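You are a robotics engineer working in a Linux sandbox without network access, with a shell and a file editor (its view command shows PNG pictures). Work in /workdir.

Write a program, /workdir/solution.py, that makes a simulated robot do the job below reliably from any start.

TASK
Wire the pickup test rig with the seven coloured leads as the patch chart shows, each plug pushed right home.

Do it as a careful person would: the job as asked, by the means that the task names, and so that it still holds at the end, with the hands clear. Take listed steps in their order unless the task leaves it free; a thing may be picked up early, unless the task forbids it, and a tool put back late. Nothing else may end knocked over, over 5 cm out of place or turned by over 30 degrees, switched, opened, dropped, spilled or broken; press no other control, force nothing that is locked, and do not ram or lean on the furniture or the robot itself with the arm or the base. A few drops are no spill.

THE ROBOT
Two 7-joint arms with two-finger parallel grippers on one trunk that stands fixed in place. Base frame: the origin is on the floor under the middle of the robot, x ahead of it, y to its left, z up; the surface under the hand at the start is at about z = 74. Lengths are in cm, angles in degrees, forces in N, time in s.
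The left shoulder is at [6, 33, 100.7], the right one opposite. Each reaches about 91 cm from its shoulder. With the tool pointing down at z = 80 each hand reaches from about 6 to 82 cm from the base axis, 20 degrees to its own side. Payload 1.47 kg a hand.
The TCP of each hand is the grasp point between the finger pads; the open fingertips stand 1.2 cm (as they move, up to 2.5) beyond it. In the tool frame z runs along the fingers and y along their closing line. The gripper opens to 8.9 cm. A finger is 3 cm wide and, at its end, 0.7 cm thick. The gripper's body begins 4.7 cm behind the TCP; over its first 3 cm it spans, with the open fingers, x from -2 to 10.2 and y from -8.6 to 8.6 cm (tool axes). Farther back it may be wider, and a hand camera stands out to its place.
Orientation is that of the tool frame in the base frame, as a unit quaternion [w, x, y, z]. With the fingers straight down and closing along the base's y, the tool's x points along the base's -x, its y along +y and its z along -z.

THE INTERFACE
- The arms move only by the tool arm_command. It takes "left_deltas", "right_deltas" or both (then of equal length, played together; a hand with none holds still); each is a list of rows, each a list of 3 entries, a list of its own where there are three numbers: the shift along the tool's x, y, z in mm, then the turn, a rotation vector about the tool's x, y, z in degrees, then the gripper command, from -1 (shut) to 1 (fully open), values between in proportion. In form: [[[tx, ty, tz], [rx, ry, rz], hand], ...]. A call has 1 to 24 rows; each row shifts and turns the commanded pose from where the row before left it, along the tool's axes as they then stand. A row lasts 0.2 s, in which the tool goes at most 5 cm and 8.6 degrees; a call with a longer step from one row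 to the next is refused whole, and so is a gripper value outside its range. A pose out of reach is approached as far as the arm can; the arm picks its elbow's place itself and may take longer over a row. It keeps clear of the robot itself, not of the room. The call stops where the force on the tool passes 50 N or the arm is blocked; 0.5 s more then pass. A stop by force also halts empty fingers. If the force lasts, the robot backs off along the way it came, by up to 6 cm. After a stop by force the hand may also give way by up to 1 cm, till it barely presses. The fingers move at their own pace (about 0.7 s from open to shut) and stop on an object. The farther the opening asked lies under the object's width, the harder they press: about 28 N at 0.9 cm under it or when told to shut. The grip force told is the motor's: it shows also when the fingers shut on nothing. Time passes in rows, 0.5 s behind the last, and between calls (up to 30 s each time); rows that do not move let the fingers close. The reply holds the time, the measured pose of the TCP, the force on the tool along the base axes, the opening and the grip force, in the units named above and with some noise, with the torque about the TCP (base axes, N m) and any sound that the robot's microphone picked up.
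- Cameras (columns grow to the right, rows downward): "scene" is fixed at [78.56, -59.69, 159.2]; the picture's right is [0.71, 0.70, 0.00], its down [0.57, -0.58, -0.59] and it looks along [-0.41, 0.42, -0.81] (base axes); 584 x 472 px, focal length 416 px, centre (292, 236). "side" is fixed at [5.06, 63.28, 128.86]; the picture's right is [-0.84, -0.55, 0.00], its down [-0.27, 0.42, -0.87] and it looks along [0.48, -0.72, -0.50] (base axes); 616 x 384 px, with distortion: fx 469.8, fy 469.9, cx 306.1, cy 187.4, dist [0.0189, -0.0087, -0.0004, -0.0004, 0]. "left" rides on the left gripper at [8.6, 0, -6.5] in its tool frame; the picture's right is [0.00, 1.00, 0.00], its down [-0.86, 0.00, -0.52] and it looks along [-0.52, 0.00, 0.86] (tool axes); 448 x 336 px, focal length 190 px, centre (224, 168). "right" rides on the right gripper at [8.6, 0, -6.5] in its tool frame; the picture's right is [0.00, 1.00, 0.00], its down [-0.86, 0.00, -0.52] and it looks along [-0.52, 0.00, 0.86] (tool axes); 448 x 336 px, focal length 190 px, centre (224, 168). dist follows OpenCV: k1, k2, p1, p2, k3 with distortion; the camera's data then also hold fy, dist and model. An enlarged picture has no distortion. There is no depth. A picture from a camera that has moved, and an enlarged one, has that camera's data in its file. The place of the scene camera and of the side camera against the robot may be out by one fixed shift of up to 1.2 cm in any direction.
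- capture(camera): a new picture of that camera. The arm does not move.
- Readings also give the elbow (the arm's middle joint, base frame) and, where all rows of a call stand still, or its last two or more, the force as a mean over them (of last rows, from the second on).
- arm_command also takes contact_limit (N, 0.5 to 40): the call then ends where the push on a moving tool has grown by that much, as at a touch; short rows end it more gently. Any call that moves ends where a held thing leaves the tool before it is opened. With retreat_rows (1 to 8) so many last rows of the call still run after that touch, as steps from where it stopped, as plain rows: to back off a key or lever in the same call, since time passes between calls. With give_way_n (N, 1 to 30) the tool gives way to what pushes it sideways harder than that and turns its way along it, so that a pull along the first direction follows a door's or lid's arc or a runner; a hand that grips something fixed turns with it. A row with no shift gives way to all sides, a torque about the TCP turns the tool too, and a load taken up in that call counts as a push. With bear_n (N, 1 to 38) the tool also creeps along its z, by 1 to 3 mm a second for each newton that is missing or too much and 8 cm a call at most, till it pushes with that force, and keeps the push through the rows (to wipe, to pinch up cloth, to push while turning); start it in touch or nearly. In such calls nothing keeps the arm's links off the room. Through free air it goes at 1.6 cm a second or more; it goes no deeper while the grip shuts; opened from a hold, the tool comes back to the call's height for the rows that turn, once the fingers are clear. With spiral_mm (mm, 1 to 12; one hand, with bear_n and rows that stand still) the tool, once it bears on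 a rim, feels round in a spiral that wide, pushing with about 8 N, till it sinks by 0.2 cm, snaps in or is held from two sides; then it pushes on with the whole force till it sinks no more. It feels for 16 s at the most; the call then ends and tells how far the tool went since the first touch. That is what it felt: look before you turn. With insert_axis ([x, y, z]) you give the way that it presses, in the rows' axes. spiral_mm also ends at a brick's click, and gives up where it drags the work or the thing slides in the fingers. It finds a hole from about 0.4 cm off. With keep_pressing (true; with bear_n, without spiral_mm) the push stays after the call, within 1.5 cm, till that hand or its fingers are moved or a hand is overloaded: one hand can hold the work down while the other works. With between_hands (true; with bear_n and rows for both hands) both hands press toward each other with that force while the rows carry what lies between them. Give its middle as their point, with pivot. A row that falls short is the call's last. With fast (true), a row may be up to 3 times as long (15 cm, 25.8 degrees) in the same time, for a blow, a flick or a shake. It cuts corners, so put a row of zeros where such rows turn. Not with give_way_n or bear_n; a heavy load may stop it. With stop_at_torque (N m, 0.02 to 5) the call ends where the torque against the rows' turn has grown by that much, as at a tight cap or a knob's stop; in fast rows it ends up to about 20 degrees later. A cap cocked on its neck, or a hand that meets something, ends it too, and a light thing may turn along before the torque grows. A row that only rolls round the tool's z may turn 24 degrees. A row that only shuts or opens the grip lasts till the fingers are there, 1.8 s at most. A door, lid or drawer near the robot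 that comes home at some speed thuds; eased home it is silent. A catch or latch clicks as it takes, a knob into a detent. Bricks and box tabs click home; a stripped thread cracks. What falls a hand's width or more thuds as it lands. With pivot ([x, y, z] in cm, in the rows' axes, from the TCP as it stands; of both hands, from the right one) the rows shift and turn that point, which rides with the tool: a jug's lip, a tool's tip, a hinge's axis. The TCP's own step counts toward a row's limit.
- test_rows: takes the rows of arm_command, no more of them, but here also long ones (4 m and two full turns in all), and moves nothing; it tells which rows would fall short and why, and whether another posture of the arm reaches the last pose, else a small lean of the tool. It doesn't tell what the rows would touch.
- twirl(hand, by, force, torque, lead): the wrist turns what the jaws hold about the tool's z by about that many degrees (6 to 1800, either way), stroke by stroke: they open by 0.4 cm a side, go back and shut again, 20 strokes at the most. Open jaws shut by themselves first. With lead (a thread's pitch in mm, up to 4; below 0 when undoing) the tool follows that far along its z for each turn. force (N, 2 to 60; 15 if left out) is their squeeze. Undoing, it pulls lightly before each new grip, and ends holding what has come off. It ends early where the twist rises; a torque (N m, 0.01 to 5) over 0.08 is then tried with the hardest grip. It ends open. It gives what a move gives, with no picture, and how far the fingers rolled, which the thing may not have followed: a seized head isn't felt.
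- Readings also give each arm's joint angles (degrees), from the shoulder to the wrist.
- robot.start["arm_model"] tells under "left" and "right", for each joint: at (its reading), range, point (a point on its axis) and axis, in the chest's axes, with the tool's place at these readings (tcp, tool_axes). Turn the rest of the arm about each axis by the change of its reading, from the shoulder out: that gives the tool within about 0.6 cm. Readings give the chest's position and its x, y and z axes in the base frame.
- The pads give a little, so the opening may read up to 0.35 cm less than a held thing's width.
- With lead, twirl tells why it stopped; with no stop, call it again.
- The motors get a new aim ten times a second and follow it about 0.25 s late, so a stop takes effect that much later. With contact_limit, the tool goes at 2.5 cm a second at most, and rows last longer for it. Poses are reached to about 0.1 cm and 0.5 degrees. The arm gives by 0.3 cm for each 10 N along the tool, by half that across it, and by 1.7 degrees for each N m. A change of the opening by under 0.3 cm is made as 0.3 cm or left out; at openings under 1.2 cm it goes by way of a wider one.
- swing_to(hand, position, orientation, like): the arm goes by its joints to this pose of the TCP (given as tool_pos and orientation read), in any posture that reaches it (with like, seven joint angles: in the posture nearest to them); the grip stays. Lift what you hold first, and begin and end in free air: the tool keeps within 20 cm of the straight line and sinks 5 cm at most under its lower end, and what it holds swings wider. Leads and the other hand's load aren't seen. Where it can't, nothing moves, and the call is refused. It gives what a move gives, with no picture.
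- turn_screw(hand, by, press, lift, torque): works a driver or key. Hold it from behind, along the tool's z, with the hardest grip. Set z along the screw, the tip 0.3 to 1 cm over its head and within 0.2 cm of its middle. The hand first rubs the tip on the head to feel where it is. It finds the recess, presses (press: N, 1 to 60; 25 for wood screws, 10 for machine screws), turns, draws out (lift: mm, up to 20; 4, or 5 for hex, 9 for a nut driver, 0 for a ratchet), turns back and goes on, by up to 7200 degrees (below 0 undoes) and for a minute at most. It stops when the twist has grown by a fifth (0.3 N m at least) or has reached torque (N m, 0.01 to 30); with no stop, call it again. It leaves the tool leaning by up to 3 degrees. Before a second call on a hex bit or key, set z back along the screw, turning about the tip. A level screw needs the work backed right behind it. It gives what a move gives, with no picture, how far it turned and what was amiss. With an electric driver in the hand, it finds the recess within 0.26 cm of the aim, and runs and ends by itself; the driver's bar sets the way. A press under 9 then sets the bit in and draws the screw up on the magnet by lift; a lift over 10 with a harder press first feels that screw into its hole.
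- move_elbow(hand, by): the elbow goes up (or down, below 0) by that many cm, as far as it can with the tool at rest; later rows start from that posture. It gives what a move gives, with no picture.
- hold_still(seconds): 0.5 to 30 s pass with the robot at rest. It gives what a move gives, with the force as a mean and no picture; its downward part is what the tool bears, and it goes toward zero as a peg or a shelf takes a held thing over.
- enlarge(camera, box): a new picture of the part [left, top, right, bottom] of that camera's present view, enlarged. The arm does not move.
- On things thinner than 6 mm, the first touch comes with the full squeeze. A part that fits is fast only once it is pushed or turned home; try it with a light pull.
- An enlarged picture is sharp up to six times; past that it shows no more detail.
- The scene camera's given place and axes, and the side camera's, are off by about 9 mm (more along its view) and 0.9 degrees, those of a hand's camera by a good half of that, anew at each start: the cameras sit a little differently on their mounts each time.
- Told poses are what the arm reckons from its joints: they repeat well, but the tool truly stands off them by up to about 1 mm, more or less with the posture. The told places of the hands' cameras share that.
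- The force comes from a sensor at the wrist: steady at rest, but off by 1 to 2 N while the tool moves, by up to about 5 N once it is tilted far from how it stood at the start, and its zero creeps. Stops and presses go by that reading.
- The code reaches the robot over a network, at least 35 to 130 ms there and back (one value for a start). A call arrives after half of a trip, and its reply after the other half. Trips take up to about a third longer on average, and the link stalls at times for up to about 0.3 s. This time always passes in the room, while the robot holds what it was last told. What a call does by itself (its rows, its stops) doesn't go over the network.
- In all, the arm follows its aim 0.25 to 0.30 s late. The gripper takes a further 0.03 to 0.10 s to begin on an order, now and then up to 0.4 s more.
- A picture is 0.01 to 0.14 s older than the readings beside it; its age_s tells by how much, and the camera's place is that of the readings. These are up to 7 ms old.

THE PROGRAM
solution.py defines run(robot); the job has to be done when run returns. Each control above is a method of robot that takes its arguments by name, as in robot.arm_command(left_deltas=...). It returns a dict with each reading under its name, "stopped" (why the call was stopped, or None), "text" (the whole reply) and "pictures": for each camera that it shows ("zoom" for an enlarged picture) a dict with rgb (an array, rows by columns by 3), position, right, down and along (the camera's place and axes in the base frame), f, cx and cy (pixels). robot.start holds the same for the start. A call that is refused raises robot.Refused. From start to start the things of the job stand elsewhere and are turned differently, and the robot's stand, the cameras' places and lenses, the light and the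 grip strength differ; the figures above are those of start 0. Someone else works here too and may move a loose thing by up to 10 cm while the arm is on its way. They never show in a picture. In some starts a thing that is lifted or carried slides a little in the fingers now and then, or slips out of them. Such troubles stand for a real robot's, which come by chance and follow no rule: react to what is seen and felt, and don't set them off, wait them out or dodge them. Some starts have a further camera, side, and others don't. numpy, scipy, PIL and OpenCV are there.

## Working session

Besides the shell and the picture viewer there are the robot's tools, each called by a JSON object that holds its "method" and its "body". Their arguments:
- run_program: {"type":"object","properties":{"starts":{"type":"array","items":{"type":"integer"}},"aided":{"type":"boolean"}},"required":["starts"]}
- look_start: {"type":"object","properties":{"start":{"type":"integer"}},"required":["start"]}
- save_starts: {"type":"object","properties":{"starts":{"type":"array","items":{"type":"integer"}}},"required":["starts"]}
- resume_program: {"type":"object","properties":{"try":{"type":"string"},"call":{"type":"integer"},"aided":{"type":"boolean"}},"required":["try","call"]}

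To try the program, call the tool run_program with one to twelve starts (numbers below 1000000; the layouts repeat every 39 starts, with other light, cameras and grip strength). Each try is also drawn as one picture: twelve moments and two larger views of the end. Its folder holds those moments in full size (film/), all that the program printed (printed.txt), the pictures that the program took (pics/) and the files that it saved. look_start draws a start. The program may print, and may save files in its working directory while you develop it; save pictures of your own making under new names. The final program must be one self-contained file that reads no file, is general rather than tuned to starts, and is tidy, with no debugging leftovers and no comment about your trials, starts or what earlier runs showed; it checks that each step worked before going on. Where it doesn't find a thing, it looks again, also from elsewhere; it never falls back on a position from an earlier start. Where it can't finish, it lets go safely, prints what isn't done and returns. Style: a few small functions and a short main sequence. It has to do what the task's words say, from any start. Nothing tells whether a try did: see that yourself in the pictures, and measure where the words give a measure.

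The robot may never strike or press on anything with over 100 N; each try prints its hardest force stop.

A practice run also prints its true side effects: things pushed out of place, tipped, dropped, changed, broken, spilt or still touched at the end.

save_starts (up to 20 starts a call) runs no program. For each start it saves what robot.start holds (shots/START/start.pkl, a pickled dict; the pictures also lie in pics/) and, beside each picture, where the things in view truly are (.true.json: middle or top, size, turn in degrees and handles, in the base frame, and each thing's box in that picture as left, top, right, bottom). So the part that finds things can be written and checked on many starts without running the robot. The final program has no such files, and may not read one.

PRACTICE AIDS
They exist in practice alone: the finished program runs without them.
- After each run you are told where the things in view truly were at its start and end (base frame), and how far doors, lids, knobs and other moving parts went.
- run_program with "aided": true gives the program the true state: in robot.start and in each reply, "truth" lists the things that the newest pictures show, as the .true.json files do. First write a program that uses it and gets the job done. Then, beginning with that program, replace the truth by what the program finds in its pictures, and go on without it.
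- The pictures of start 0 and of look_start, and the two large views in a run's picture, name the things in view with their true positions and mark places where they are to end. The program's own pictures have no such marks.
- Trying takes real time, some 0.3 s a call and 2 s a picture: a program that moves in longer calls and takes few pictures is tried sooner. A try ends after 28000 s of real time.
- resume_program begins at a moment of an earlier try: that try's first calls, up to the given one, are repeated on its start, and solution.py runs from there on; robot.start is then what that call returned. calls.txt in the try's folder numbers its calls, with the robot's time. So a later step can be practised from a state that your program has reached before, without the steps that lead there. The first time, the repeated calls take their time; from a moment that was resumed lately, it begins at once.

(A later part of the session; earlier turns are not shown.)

```bash
cd /workdir && wc -l src/* && cat src/a_core.py src/b_rig.py
```

```text
  233 src/a_core.py
  108 src/b_rig.py
   50 src/c_chart.py
  132 src/c_plugs.py
  101 src/d_hold.py
  214 src/e_work.py
  141 src/f_plug.py
   36 src/y_debug.py
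   30 src/z_collect.py
   37 src/z_main.py
   22 src/z_t1.py
   18 src/z_t2.py
   42 src/z_t3.py
   24 src/z_t4.py
 1188 total
"""Wire the pickup test rig as its patch chart shows.

Lengths are in cm and angles in degrees, in the robot's base frame unless said otherwise.
"""
from collections import namedtuple
from itertools import islice, product

import cv2
import numpy as np
from scipy import ndimage
from scipy.optimize import least_squares, linear_sum_assignment
from scipy.spatial.transform import Rotation

UP = np.array([0.0, 0.0, 1.0])
LENS = np.array([8.6, 0.0, -6.5])                   # a hand camera in its tool frame
LENS_AXES = np.array([[0, 1, 0], [-0.8556, 0, -0.5176], [-0.5176, 0, 0.8556]]).T
FULL_OPENING = 8.87
SHOULDER, PARKED = (6, 33, 100.7), (38, 51, 111)    # for the left arm; the right one's are opposite
WORK_HEIGHT = 74.0
CRUISE = 94                                         # the fingertips clear the cords from here up


class Setback(Exception):
    """A step did not work; the caller looks again and tries anew."""


# ---------------------------------------------------------------- geometry

def unit(v):
    v = np.asarray(v, float)
    return v / np.linalg.norm(v, axis=-1, keepdims=True)


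def heading(angle):
    return np.array([np.cos(np.radians(angle)), np.sin(np.radians(angle)), 0.0])


def bearing(v):
    return np.degrees(np.arctan2(v[1], v[0]))


def turn(axis, angle):
    return Rotation.from_rotvec(np.asarray(axis, float) * np.radians(angle)).as_matrix()


def frame(z, x):
    """The axes with this z whose x lies nearest to the given x."""
    z = unit(z)
    x = unit(x - z * np.dot(x, z))
    return np.stack([x, np.cross(z, x), z], 1)


def wrapped(angle):
    return (angle + 180) % 360 - 180


def tilt_between(a, b):
    """The axis and angle of the shortest turn from one direction to another."""
    normal = np.cross(a, b)
    return normal / (np.linalg.norm(normal) + 1e-12), np.degrees(np.arctan2(np.linalg.norm(normal), a @ b))


def facing(axes):
    """The bearing of a tool's x, were its fingers set straight down."""
    return bearing(turn(*tilt_between(axes[:, 2], -UP)) @ axes[:, 0])


def waypoints(start, goal, extra_roll):
    """A few poses from start to goal: the tool's z tilts the short way while it rolls about it."""
    (p0, r0), (p1, r1) = start, goal
    normal, tilt = tilt_between(r0[:, 2], r1[:, 2])
    roll = bearing(((turn(normal, tilt) @ r0).T @ r1)[:, 0]) + extra_roll
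    n = int(np.hypot(tilt, roll) / 65) + 1
    return [(p0 + (p1 - p0) * s, turn(normal, tilt * s) @ r0 @ turn(UP, roll * s)) for s in np.arange(1, n + 1) / n]


def shifted(pose, shift):
    return pose[0] + shift, pose[1]


# ---------------------------------------------------------------- pictures

class View:
    """A picture with its camera, corrected for how that camera sits on its mount."""

    def __init__(self, picture, mount, tint=None):
        self.picture, self.rgb, self.f, self.tint = picture, picture["rgb"], picture["f"], tint
        axes = np.stack([picture["right"], picture["down"], picture["along"]], 1)
        self.position = picture["position"] + axes @ mount[:3]
        self.axes = axes @ turn(mount[3:], 1)
        self.centre = np.array([picture["cx"], picture["cy"]]) - 0.5

    def project(self, points):
        d = (points - self.position) @ self.axes
        return d[..., :2] / np.maximum(d[..., 2:], 1e-3) * self.f + self.centre

    def rays(self, pixels):
        d = (pixels - self.centre) / self.f
        return unit(np.concatenate([d, np.ones_like(d[..., :1])], -1) @ self.axes.T)

    def sample(self, image, points):
        """The image's values at a two-dimensional array of points; 0 outside the picture."""
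        return cv2.remap(image, self.project(points).astype(np.float32), None, cv2.INTER_LINEAR)


def grid(centre, half, cell):
    """A level lattice of points about centre."""
    xs, ys = (np.arange(-n, n + 1) * cell for n in np.round(np.broadcast_to(half, 2) / cell))
    return centre + np.stack(np.broadcast_arrays(xs[:, None], ys[None, :], 0.0), -1)


def peaks(score, spacing, least):
    top = (score == ndimage.maximum_filter(score, spacing)) & (score > least)
    return sorted(map(tuple, np.argwhere(top)), key=lambda at: -score[at])


# ---------------------------------------------------------------- hands

class Hand:
    def __init__(self, robot, name):
        self.robot, self.name, self.reading = robot, name, robot.start
        self.side = 1 if name == "left" else -1
        self.mount, self.tint = np.zeros(6), None
        self.command, self.trail = 1.0, []          # the trail: poses passed since the fingers last moved
        self.sounds = ""

    def read(self, what):
        return np.array(self.reading[f"{self.name}_{what}"], float)

    @property
    def pose(self):
        return self.read("tool_pos"), Rotation.from_quat(np.roll(self.read("orientation"), -1)).as_matrix()

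    def rows(self, goals, roll=0, step=None):
        """Rows through the goals, cut to this step if given; roll is added on the way to the second goal."""
        poses, rows = [self.pose], []
        for i, goal in enumerate(goals):
            poses += waypoints(poses[-1], goal, roll * (i == 1))
        for (p0, r0), (p1, r1) in zip(poses, poses[1:]):
            spin = Rotation.from_matrix(r0.T @ r1).as_rotvec(degrees=True)
            n = int(max(np.linalg.norm(p1 - p0) / step, np.linalg.norm(spin) / min(8, 3 * step))) + 1 if step else 1
            rows += [[((p1 - p0) @ r0 @ turn(spin, k / n) * 10 / n).tolist(), (spin / n).tolist(), self.command]
                     for k in range(n)]
        return rows

    def play(self, rows, **options):
        """Run the rows; return why the arm stopped early, if it did."""
        for i in range(0, len(rows), 24):
            self.reading = self.robot.arm_command(**{self.name + "_deltas": rows[i:i + 24]}, **options)
            self.sounds += str(self.reading.get("heard") or "")
            if self.reading["stopped"]:
                return self.reading["stopped"]
        return None

    def rest(self, rows):
        return [[[0, 0, 0], [0, 0, 0], self.command]] * rows

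    def reaches(self, goals, roll=0):
        try:
            reply = self.robot.test_rows(**{self.name + "_deltas": self.rows(goals, roll)})
        except self.robot.Refused:
            return False
        return "fall short" not in reply["text"]

    def follow(self, goals, roll=0, step=4.0):
        """Go through the poses in free air."""
        self.trail += [self.pose, *goals[:-1]]
        stopped = self.play(self.rows(goals, roll, step) + self.rest(2))
        for _ in range(2):
            position, axes = self.pose
            if not stopped and np.linalg.norm(position - goals[-1][0]) < 0.15 and np.trace(axes.T @ goals[-1][1]) > 2.9997:
                return
            if stopped or np.linalg.norm(position - goals[-1][0]) > 1.3: LOG('   off', (position - goals[-1][0]), np.degrees(Rotation.from_matrix(axes.T @ goals[-1][1]).magnitude()).round(1), stopped, self.read('joint angles'))
            if stopped or np.linalg.norm(position - goals[-1][0]) > 3.5:
                break
            stopped = self.play(self.rows(goals[-1:], step=1) + self.rest(2))
        if stopped or np.linalg.norm(self.pose[0] - goals[-1][0]) > 0.5:
            raise Setback(f"the {self.name} hand did not get there: {stopped or 'out of reach'}")

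    def feel(self, goal, force, step=0.2):
        """Creep to a pose; return whether something stopped the hand."""
        return bool(self.play(self.rows([goal], step=step), contact_limit=force))

    def route(self, goal, then=()):
        """(poses, roll) over everything to goal, with the wrist so wound that it can go on; or None."""
        lifted = [shifted(pose, UP * max(0, CRUISE - pose[0][2])) for pose in (self.pose, goal)]
        for roll in (0, 360, -360):
            if self.reaches([*lifted, goal, *then], roll):
                return [*lifted, goal], roll
        return None

    def hovering(self, place, azimuth):
        """The tool at a place with its x toward azimuth: fingers down, or outward where the place is far."""
        out = (place - np.multiply(SHOULDER, [1, self.side, 1])) * [1, 1, 0]
        lean = np.clip(2.5 * (np.linalg.norm(out) - 58), 0, 35)
        return place, turn(unit(np.cross(out, UP)), lean) @ frame(-UP, heading(azimuth))

    def park(self):
        """Rise, and go to the side in an easy posture."""
        self.play(self.rows([shifted(self.pose, UP * max(0, PARKED[2] - 3 - self.pose[0][2]))], step=4))
        self.reading = self.robot.swing_to(hand=self.name, position=[PARKED[0], PARKED[1] * self.side, PARKED[2]],
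                                           orientation=[0, 1, 0, 0], like=[30 * self.side, -15, 0, 105, 0, 75, 30 * self.side])

    def open_to(self, gap):
        self.command, self.trail = 2 * gap / FULL_OPENING - 1, []
        self.play(self.rest(1))

    def look(self, point, zoom):
        """An enlarged view about a point."""
        p, r = self.pose
        d = (point - p - r @ LENS) @ r @ LENS_AXES
        middle = np.array([224.0, 168.0])
        half = middle / zoom
        at = np.clip(middle + 190 * d[:2] / d[2], half, 2 * middle - half)
        reply = self.robot.enlarge(camera=self.name, box=np.r_[at - half, at + half].tolist())
        return View(reply["pictures"]["zoom"], self.mount, self.tint)

    def look_from(self, point, distance, slant, zoom, azimuths=(0, 45, -45, 90, -90)):
        """A view down at a point, or None if the camera cannot get there."""
        for azimuth in azimuths:
            route = self.route(camera_pose(point, distance, azimuth, slant))
            if route:
                self.follow(*route)
                return self.look(point, zoom)
        return None


def camera_pose(target, distance, azimuth=0, slant=(0, 0)):
    """The tool pose whose camera looks down at target; the picture's top is toward azimuth."""
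    along = unit([slant[0], slant[1], -1])
    down = frame(along, -heading(azimuth))[:, 0]
    axes = np.stack([np.cross(down, along), down, along], 1) @ LENS_AXES.T
    return target - along * distance - axes @ LENS, Rotation.from_matrix(axes).as_matrix()


# ---------------------------------------------------------------- the rig

# Sockets in the rig's frame: the selector's row, then the pickups' row and the meter.
PITCH, ROW_GAP, RIG_HEIGHT = 5.0, 6.2, 3.83
SOCKETS = {name: (0.0, -PITCH * i, 0.0) for i, name in enumerate(["1", "2", "3", "4", "5", "6", "OUT"])}
SOCKETS.update({name: (ROW_GAP, -PITCH * i, 0.0) for i, name in enumerate("ABCDEF")})
SOCKETS["IN"] = (ROW_GAP, -34.7, 0.0)
SOCKET_PLAN = np.array(list(SOCKETS.values()))
# Its parts as (near, far, right, left, top): selector, board, pickups, meter.
BLOCKS = [(-3.6, 1.7, -32.4, 2.3, 0), (2.9, 16.7, -28.4, 3.3, 0), (9.7, 16.7, -28.4, 3.6, 1.8),
          (2.2, 12.4, -38.0, -31.2, 0)]


class Rig:
    def __init__(self, x, y, z, yaw):
        self.origin, self.yaw, self.axes = np.array([x, y, z]), yaw, turn(UP, yaw)
        self.table = z - RIG_HEIGHT
        self.seated = {}                            # socket: colour of the plug in it
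        self.proud = set()                          # the sockets whose plug has not snapped home

    def at(self, local):
        return self.origin + np.asarray(local, float) @ self.axes.T

    def local(self, points):
        return (points - self.origin) @ self.axes

    def socket(self, name):
        return self.at(SOCKETS[name])

    def clearance(self, points):
        """How far each point is from the rig and the plugs in it."""
        plugs = [(x - 0.6, x + 0.6, y - 0.6, y + 0.6, 3.6) for x, y, _ in map(SOCKETS.get, self.seated)]
        x, y, z = np.moveaxis(self.local(points), -1, 0)
        return np.min([np.max([near - x, x - far, right - y, y - left, z - top], 0)
                       for near, far, right, left, top in BLOCKS + plugs], 0)


def ring_scores(view, points, cell):
    """How much darker each point is than a socket's ring about it: all round, and on average."""
    image = view.sample(view.rgb[..., 2].astype(np.float32), points)
    n = int(0.7 / cell)
    dx, dy = np.mgrid[-n:n + 1, -n:n + 1] * cell
    radius, angle = np.hypot(dx, dy), np.arctan2(dy, dx)
    ring = (radius > 0.42) & (radius < 0.62)
    masks = [radius < 0.22] + [ring & (np.cos(angle - k * np.pi / 4) > 0.9) for k in range(8)]
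    hole, *sectors = [cv2.filter2D(image, -1, (m / m.sum()).astype(np.float32)) for m in masks]
    mean = np.mean(sectors, 0)
    return (np.min(sectors, 0) - hole) / (mean + 10), mean - hole


def spot_rig(view, top):
    """The rig whose sockets best match the rings in a wide view, or None."""
    cell = 0.1
    points = grid(np.r_[view.position[:2] + [8, 0], top], (30, 45), cell)
    score = ndimage.maximum_filter(np.clip(ring_scores(view, points, cell)[0], 0, 0.3), 7)[::2, ::2]
    points, best = points[::2, ::2], (0, None)
    for yaw in np.arange(-15, 15.1, 1):
        offsets = np.round((SOCKET_PLAN @ turn(UP, yaw).T)[:, :2] / (2 * cell)).astype(int)
        total = cv2.blur(sum(np.roll(score, -o, (0, 1)) for o in offsets) / len(offsets), (3, 3))
        at = np.unravel_index(total.argmax(), total.shape)
        if total[at] > best[0]:
            best = (total[at], Rig(*points[at], yaw))
    return best[1] if best[0] > 0.12 else None


def find_ring(view, expected, reach):
    """The middle of the socket that shows within reach of where it is expected, or None."""
    cell = 0.04
    points = grid(expected, reach + 0.8, cell)
    pixels = view.project(points[[0, 0, -1, -1], [0, -1, 0, -1]])
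    score, contrast = (s[20:-20, 20:-20] for s in ring_scores(view, points, cell))
    a, b = np.unravel_index(score.argmax(), score.shape)
    if score[a, b] < 0.2 or pixels.min() < 0 or np.any(pixels > view.rgb.shape[1::-1]):
        return None
    near = np.hypot(*(np.indices(score.shape) - np.reshape([a, b], (2, 1, 1)))) * cell < 0.25
    weight = np.maximum(contrast - 0.7 * contrast[a, b], 0) * near
    return np.tensordot(weight, points[20:-20, 20:-20], 2) / weight.sum()


def socket_pixels(view, rig, reach):
    """(index, pixel) of each socket that shows and keeps its place among the others."""
    places = rig.at(SOCKET_PLAN)
    rings = [(i, ring) for i, ring in enumerate(find_ring(view, place, reach) for place in places) if ring is not None]
    usual = np.median([ring - places[i] for i, ring in rings] or [0], 0)
    return [(i, view.project(ring)) for i, ring in rings if np.linalg.norm(ring - places[i] - usual) < 0.5 + reach / 4]


def fit_mount(views, rig):
    """The camera's mounting error and the rig's pose that explain several views of the sockets."""
    x = np.r_[np.zeros(6), rig.origin, rig.yaw]
    for reach in (1.6, 0.4):
        seen = [(v.picture, socket_pixels(View(v.picture, x[:6]), Rig(*x[6:]), reach)) for v in views]
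        seen = [(picture, *map(np.array, zip(*found))) for picture, found in seen if len(found) >= 6]
        if len(seen) < 4:
            raise Setback("too few views of the sockets")

        def misfit(x):
            places = Rig(*x[6:]).at(SOCKET_PLAN)
            errors = [View(picture, x[:6]).project(places[index]) - pixels for picture, index, pixels in seen]
            own = [(e - 0.88 * e.mean(0)).ravel() for e in errors]      # the arm's own error shifts a whole view
            return 4 * np.concatenate(own + [0.7 * x[:6], [4 * (x[8] - WORK_HEIGHT - RIG_HEIGHT)]])

        x = least_squares(misfit, x, loss="soft_l1").x
    if np.median(np.abs(misfit(x))) > 3:
        raise Setback("the views of the sockets disagree")
    return x[:6], Rig(*x[6:])
```

```bash
cd /workdir && cat src/c_plugs.py src/c_chart.py
```

```text
# ---------------------------------------------------------------- finding plugs

# A plug along its axis, from the middle of its barrel.
BARREL, RADIUS, TIP, RELIEF = 1.3, 0.69, 4.3, -2.3
# Each lead's colour over the bench's: logarithms of the ratios in red, green and blue.
SHADES = {"red": (-0.01, -0.65, -0.49), "blue": (-0.85, -0.41, 0.26), "yellow": (0.15, 0.15, -0.8),
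          "green": (-0.77, -0.05, -0.23), "white": (0.16, 0.29, 0.51), "orange": (0.17, -0.16, -0.5),
          "purple": (-0.33, -0.59, 0.24)}
Plug = namedtuple("Plug", "centre axis")


def ramp(x, low, high):
    return np.clip((x - low) / (high - low), 0, 1)


def split_light(logs):
    light = np.mean(logs, -1, keepdims=True)
    return logs - light, light


def log_image(rgb):
    return np.log(cv2.GaussianBlur(rgb.astype(np.float32), (0, 0), 0.7) + 8)


def over_bench(rgb, tint):
    """A picture's hue and lightness against the bench's, whose hue is about tint."""
    hue, light = split_light(log_image(rgb))
    for _ in range(2):
        bench = np.linalg.norm(hue - tint, axis=2) < 0.08
        if bench.mean() > 0.03:
            tint = np.median(hue[bench], 0)
    light = light[..., 0]
    usual = np.percentile(light[bench] if bench.mean() > 0.03 else light, 60)
    weight = (bench & (np.abs(light - usual) < 0.35)).astype(np.float32)
    level = ((cv2.blur(light * weight, (61, 61)) + 0.05 * usual) / (cv2.blur(weight, (61, 61)) + 0.05))
    return hue - tint, light - level


def likeness(hue, light, colour):
    """From 0 to 1, how much each pixel has this colour; only white is told by its lightness too."""
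    wanted, lightness = split_light(np.array(SHADES[colour]))
    if colour == "white":
        hue, wanted = hue + 0.4 * light[..., None], wanted + 0.4 * lightness
    along = hue @ wanted / (wanted @ wanted)
    across = np.linalg.norm(hue - along[..., None] * wanted, axis=2) / np.linalg.norm(wanted)
    grey = max(split_light(np.array(SHADES["white"]))[0] @ wanted / (wanted @ wanted), 0) * (colour != "white")
    return (ramp(along, 0.2 + 0.8 * grey, 0.7 + 0.3 * grey) * ramp(across / np.maximum(along, 0.6), 0.5, 0.27)
            * ramp(light, -2.2, -1.7))


def plug_maps(view, colour):
    """Per pixel: is it the barrel's colour, is it black, is it anything but bench."""
    hue, light = over_bench(view.rgb, view.tint)
    barrel = likeness(hue, light, colour)
    black = ramp(light, -0.3, -0.8) * (1 - barrel)
    thing = ramp(np.linalg.norm(hue, axis=2) + 0.3 * np.abs(light), 0.08, 0.2)
    return np.dstack([barrel, black, thing]).astype(np.float32)


ALONG, ACROSS = np.mgrid[-3.1:5:0.14, -1.12:1.13:0.14]


def plug_misfit(view, maps, plug):
    """What a view shows about a plug less what it should: barrel, cord, strain relief and pin."""
    ray = unit(plug.centre - view.position)
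    side = np.cross(plug.axis, ray)
    sine = max(np.linalg.norm(side), 0.2)
    seen = view.sample(maps, plug.centre + ALONG[..., None] * plug.axis + ACROSS[..., None] * side / sine)
    cap = np.sqrt(np.maximum(RADIUS ** 2 - ACROSS ** 2, 0)) * (plug.axis @ ray) / sine
    ends = np.where(ALONG * cap < 0, np.where(np.abs(ACROSS) > 0.35, np.abs(cap), 0), np.abs(cap))

    def inside(distance):
        return ramp(distance, -0.15, 0.15)

    barrel = inside(RADIUS - np.abs(ACROSS)) * inside(BARREL + ends - np.abs(ALONG))
    relief = inside(0.3 - np.abs(ACROSS)) * inside(-BARREL - ends - 0.1 - ALONG) * inside(ALONG - RELIEF - 0.1)
    pin = inside(0.32 - np.abs(ACROSS)) * inside(TIP - ALONG)
    near_pin = (ALONG > BARREL + ends + 0.2) & (np.abs(ACROSS) < 0.7)
    cord = (ALONG < RELIEF - 0.3) & (np.abs(ACROSS) < 0.2)
    telling = (np.abs(ALONG) < 2.3) + 0.7 * (cord | (ALONG >= 2.3) & (np.abs(ACROSS) < 0.5))
    return ((seen[..., 0] - barrel - cord) * telling, (seen[..., 1] - 1) * relief * 1.4,
            (seen[..., 2] - pin) * near_pin * 0.5)


def plug_cost(sights, plug):
    return np.mean([sum(np.sum(m ** 2) for m in plug_misfit(*sight, plug)) for sight in sights]) / 183


def fit_plug(sights, guess, slides, swings):
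    """The pose that best explains the views, shifted from guess along slides and with its axis bent along swings."""
    def posed(x):
        bend = x[len(slides):] @ swings / 3
        return Plug(guess.centre + x[:len(slides)] @ slides + bend * BARREL / 2, unit(guess.axis + bend))

    def misfit(x):
        return np.concatenate([m.ravel() for sight in sights for m in plug_misfit(*sight, posed(x))] + [x])

    x = np.zeros(len(slides) + len(swings))
    for _ in range(12):
        jac = np.stack([(misfit(x + d) - misfit(x - d)) / 0.1 for d in 0.05 * np.eye(len(x))], 1)
        change = np.linalg.lstsq(jac, -misfit(x), rcond=None)[0]
        x += min((change * k for k in (0.5, 1, 2, 4)), key=lambda c: np.sum(misfit(x + c) ** 2))
        if np.abs(change).max() < 0.005:
            break
    return posed(x)


def find_plugs(views, colour, centre, half, heights):
    """The plugs of a colour that the views agree on, the best match first."""
    sights = [(view, plug_maps(view, colour)) for view in views]
    layers, scores = np.stack([grid(np.r_[centre[:2], z], half, 0.25) for z in heights]), []
    for view, maps in sights:
        size = 0.35 * view.f / np.linalg.norm(view.position - centre)
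        blob = cv2.GaussianBlur(maps[..., 0], (0, 0), size) - cv2.GaussianBlur(maps[..., 0], (0, 0), 4 * size)
        scores.append([view.sample(blob, layer) for layer in layers])
    axes = [unit(heading(a) + UP * rise) for rise in (0, -0.6, -1.7) for a in range(0, 360, 20)] + [-UP]
    found = []
    for at in peaks(np.mean(scores, 0), 9, 0.28)[:8]:
        guess = min((Plug(layers[at], axis) for axis in axes), key=lambda p: plug_cost(sights, p))
        if plug_cost(sights, guess) < 0.8:
            swings = frame(guess.axis, np.array([0.1, 0.2, 1]))[:, :2].T
            plug = fit_plug(sights, guess, np.eye(3), swings)
            reverse = fit_plug(sights, Plug(plug.centre, -plug.axis), np.eye(3), swings)
            found += [(plug_cost(sights, p), p) for p in (plug, reverse)]
    plugs = []
    for cost, plug in sorted(found, key=lambda f: f[0]):
        if cost < 0.4 and all(np.linalg.norm(plug.centre - other.centre) > 1.2 for other in plugs):
            plugs.append(plug)
            LOG('   found', colour, round(cost, 2), round(plug_cost(sights, Plug(plug.centre, -plug.axis)), 2), plug.centre, plug.axis)
    return plugs


# ---------------------------------------------------------------- the chart

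# On the sheet, from the middle of its foot: the dot of each socket, and the panels as (left, right, low, high, shade).
DOTS = {name: (4.53 * i - 17, height) for names, height in ((list("123456") + ["OUT"], 8), ("ABCDEF", 19))
        for i, name in enumerate(names)} | {"IN": (16.85, 8)}
PANELS = [(-19.4, 8.3, 17.9, 26, (-0.13, -0.32, -0.67)), (-19.5, 12.8, 3.5, 9.7, (-0.38, -0.31, -0.25)),
          (14.1, 19.7, 3.2, 14.7, (-0.78, -0.52, -0.33))]


def spot_dots(view, rig):
    """Where the dots lie on the sheet that leans behind the rig, or None if it does not show."""
    u, v = np.mgrid[-20.5:20.5:0.25, 2:27:0.25]
    template = sum(((u > left) & (u < right) & (v > low) & (v < high))[..., None] * np.float32(shade)
                   for left, right, low, high, shade in PANELS)
    image = log_image(view.rgb)
    image -= np.median(image, (0, 1))
    plane, best = np.moveaxis(np.mgrid[-38:38:0.25, 0:29:0.25], 0, -1), (0.45, None)
    for x, yaw in product(np.arange(18, 36, 0.7), np.arange(-20, 21, 2)):
        foot, axes = rig.at([x, -17, -RIG_HEIGHT]), np.array([[0, -1, 0], [0.5, 0, 0.866]]) @ turn(UP, rig.yaw + yaw).T
        _, score, _, at = cv2.minMaxLoc(cv2.matchTemplate(view.sample(image, foot + plane @ axes), template, cv2.TM_CCOEFF_NORMED))
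        if score > best[0]:
            best = (score, foot + (plane[at[::-1]] - [u.min(), v.min()] + list(DOTS.values())) @ axes)
    LOG('   chart', round(best[0], 2))
    return best[1]


def chart_wiring(view, rig):
    """(colour, selector's socket, other socket) for each lead, or None if the view leaves doubt."""
    dots = spot_dots(view, rig)
    if dots is None:
        return None
    seen, shades = view.sample(log_image(view.rgb), dots[None])[0], np.array(list(SHADES.values()))
    misses = np.linalg.norm((seen - seen.mean(0))[:, None] - (shades - shades.mean(0)), axis=2)
    rows = [linear_sum_assignment(half) for half in (misses[:7], misses[7:])]
    LOG('   misses', [half[row].max().round(2) for half, row in zip((misses[:7], misses[7:]), rows)])
    if max(half[row].max() for half, row in zip((misses[:7], misses[7:]), rows)) > 0.5:
        return None
    names, near, far = list(DOTS), list(rows[0][1]), rows[1][1]
    return [(list(SHADES)[colour], names[near.index(colour)], names[7 + i]) for i, colour in enumerate(far)]


def read_chart(hand, rig):
    for y, distance, slant in [(-17, 40, 0.6), (-17, 44, 0.35), (-25, 42, 0.8), (-9, 42, 0.8), (-17, 36, 0.2)]:
        view = hand.look_from(rig.at([32, y, 9]), distance, (slant, 0), 1.4, (0, 20, -20))
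        wiring = view and chart_wiring(view, rig)
        if wiring:
            return wiring
    raise Setback("the chart cannot be read")
```

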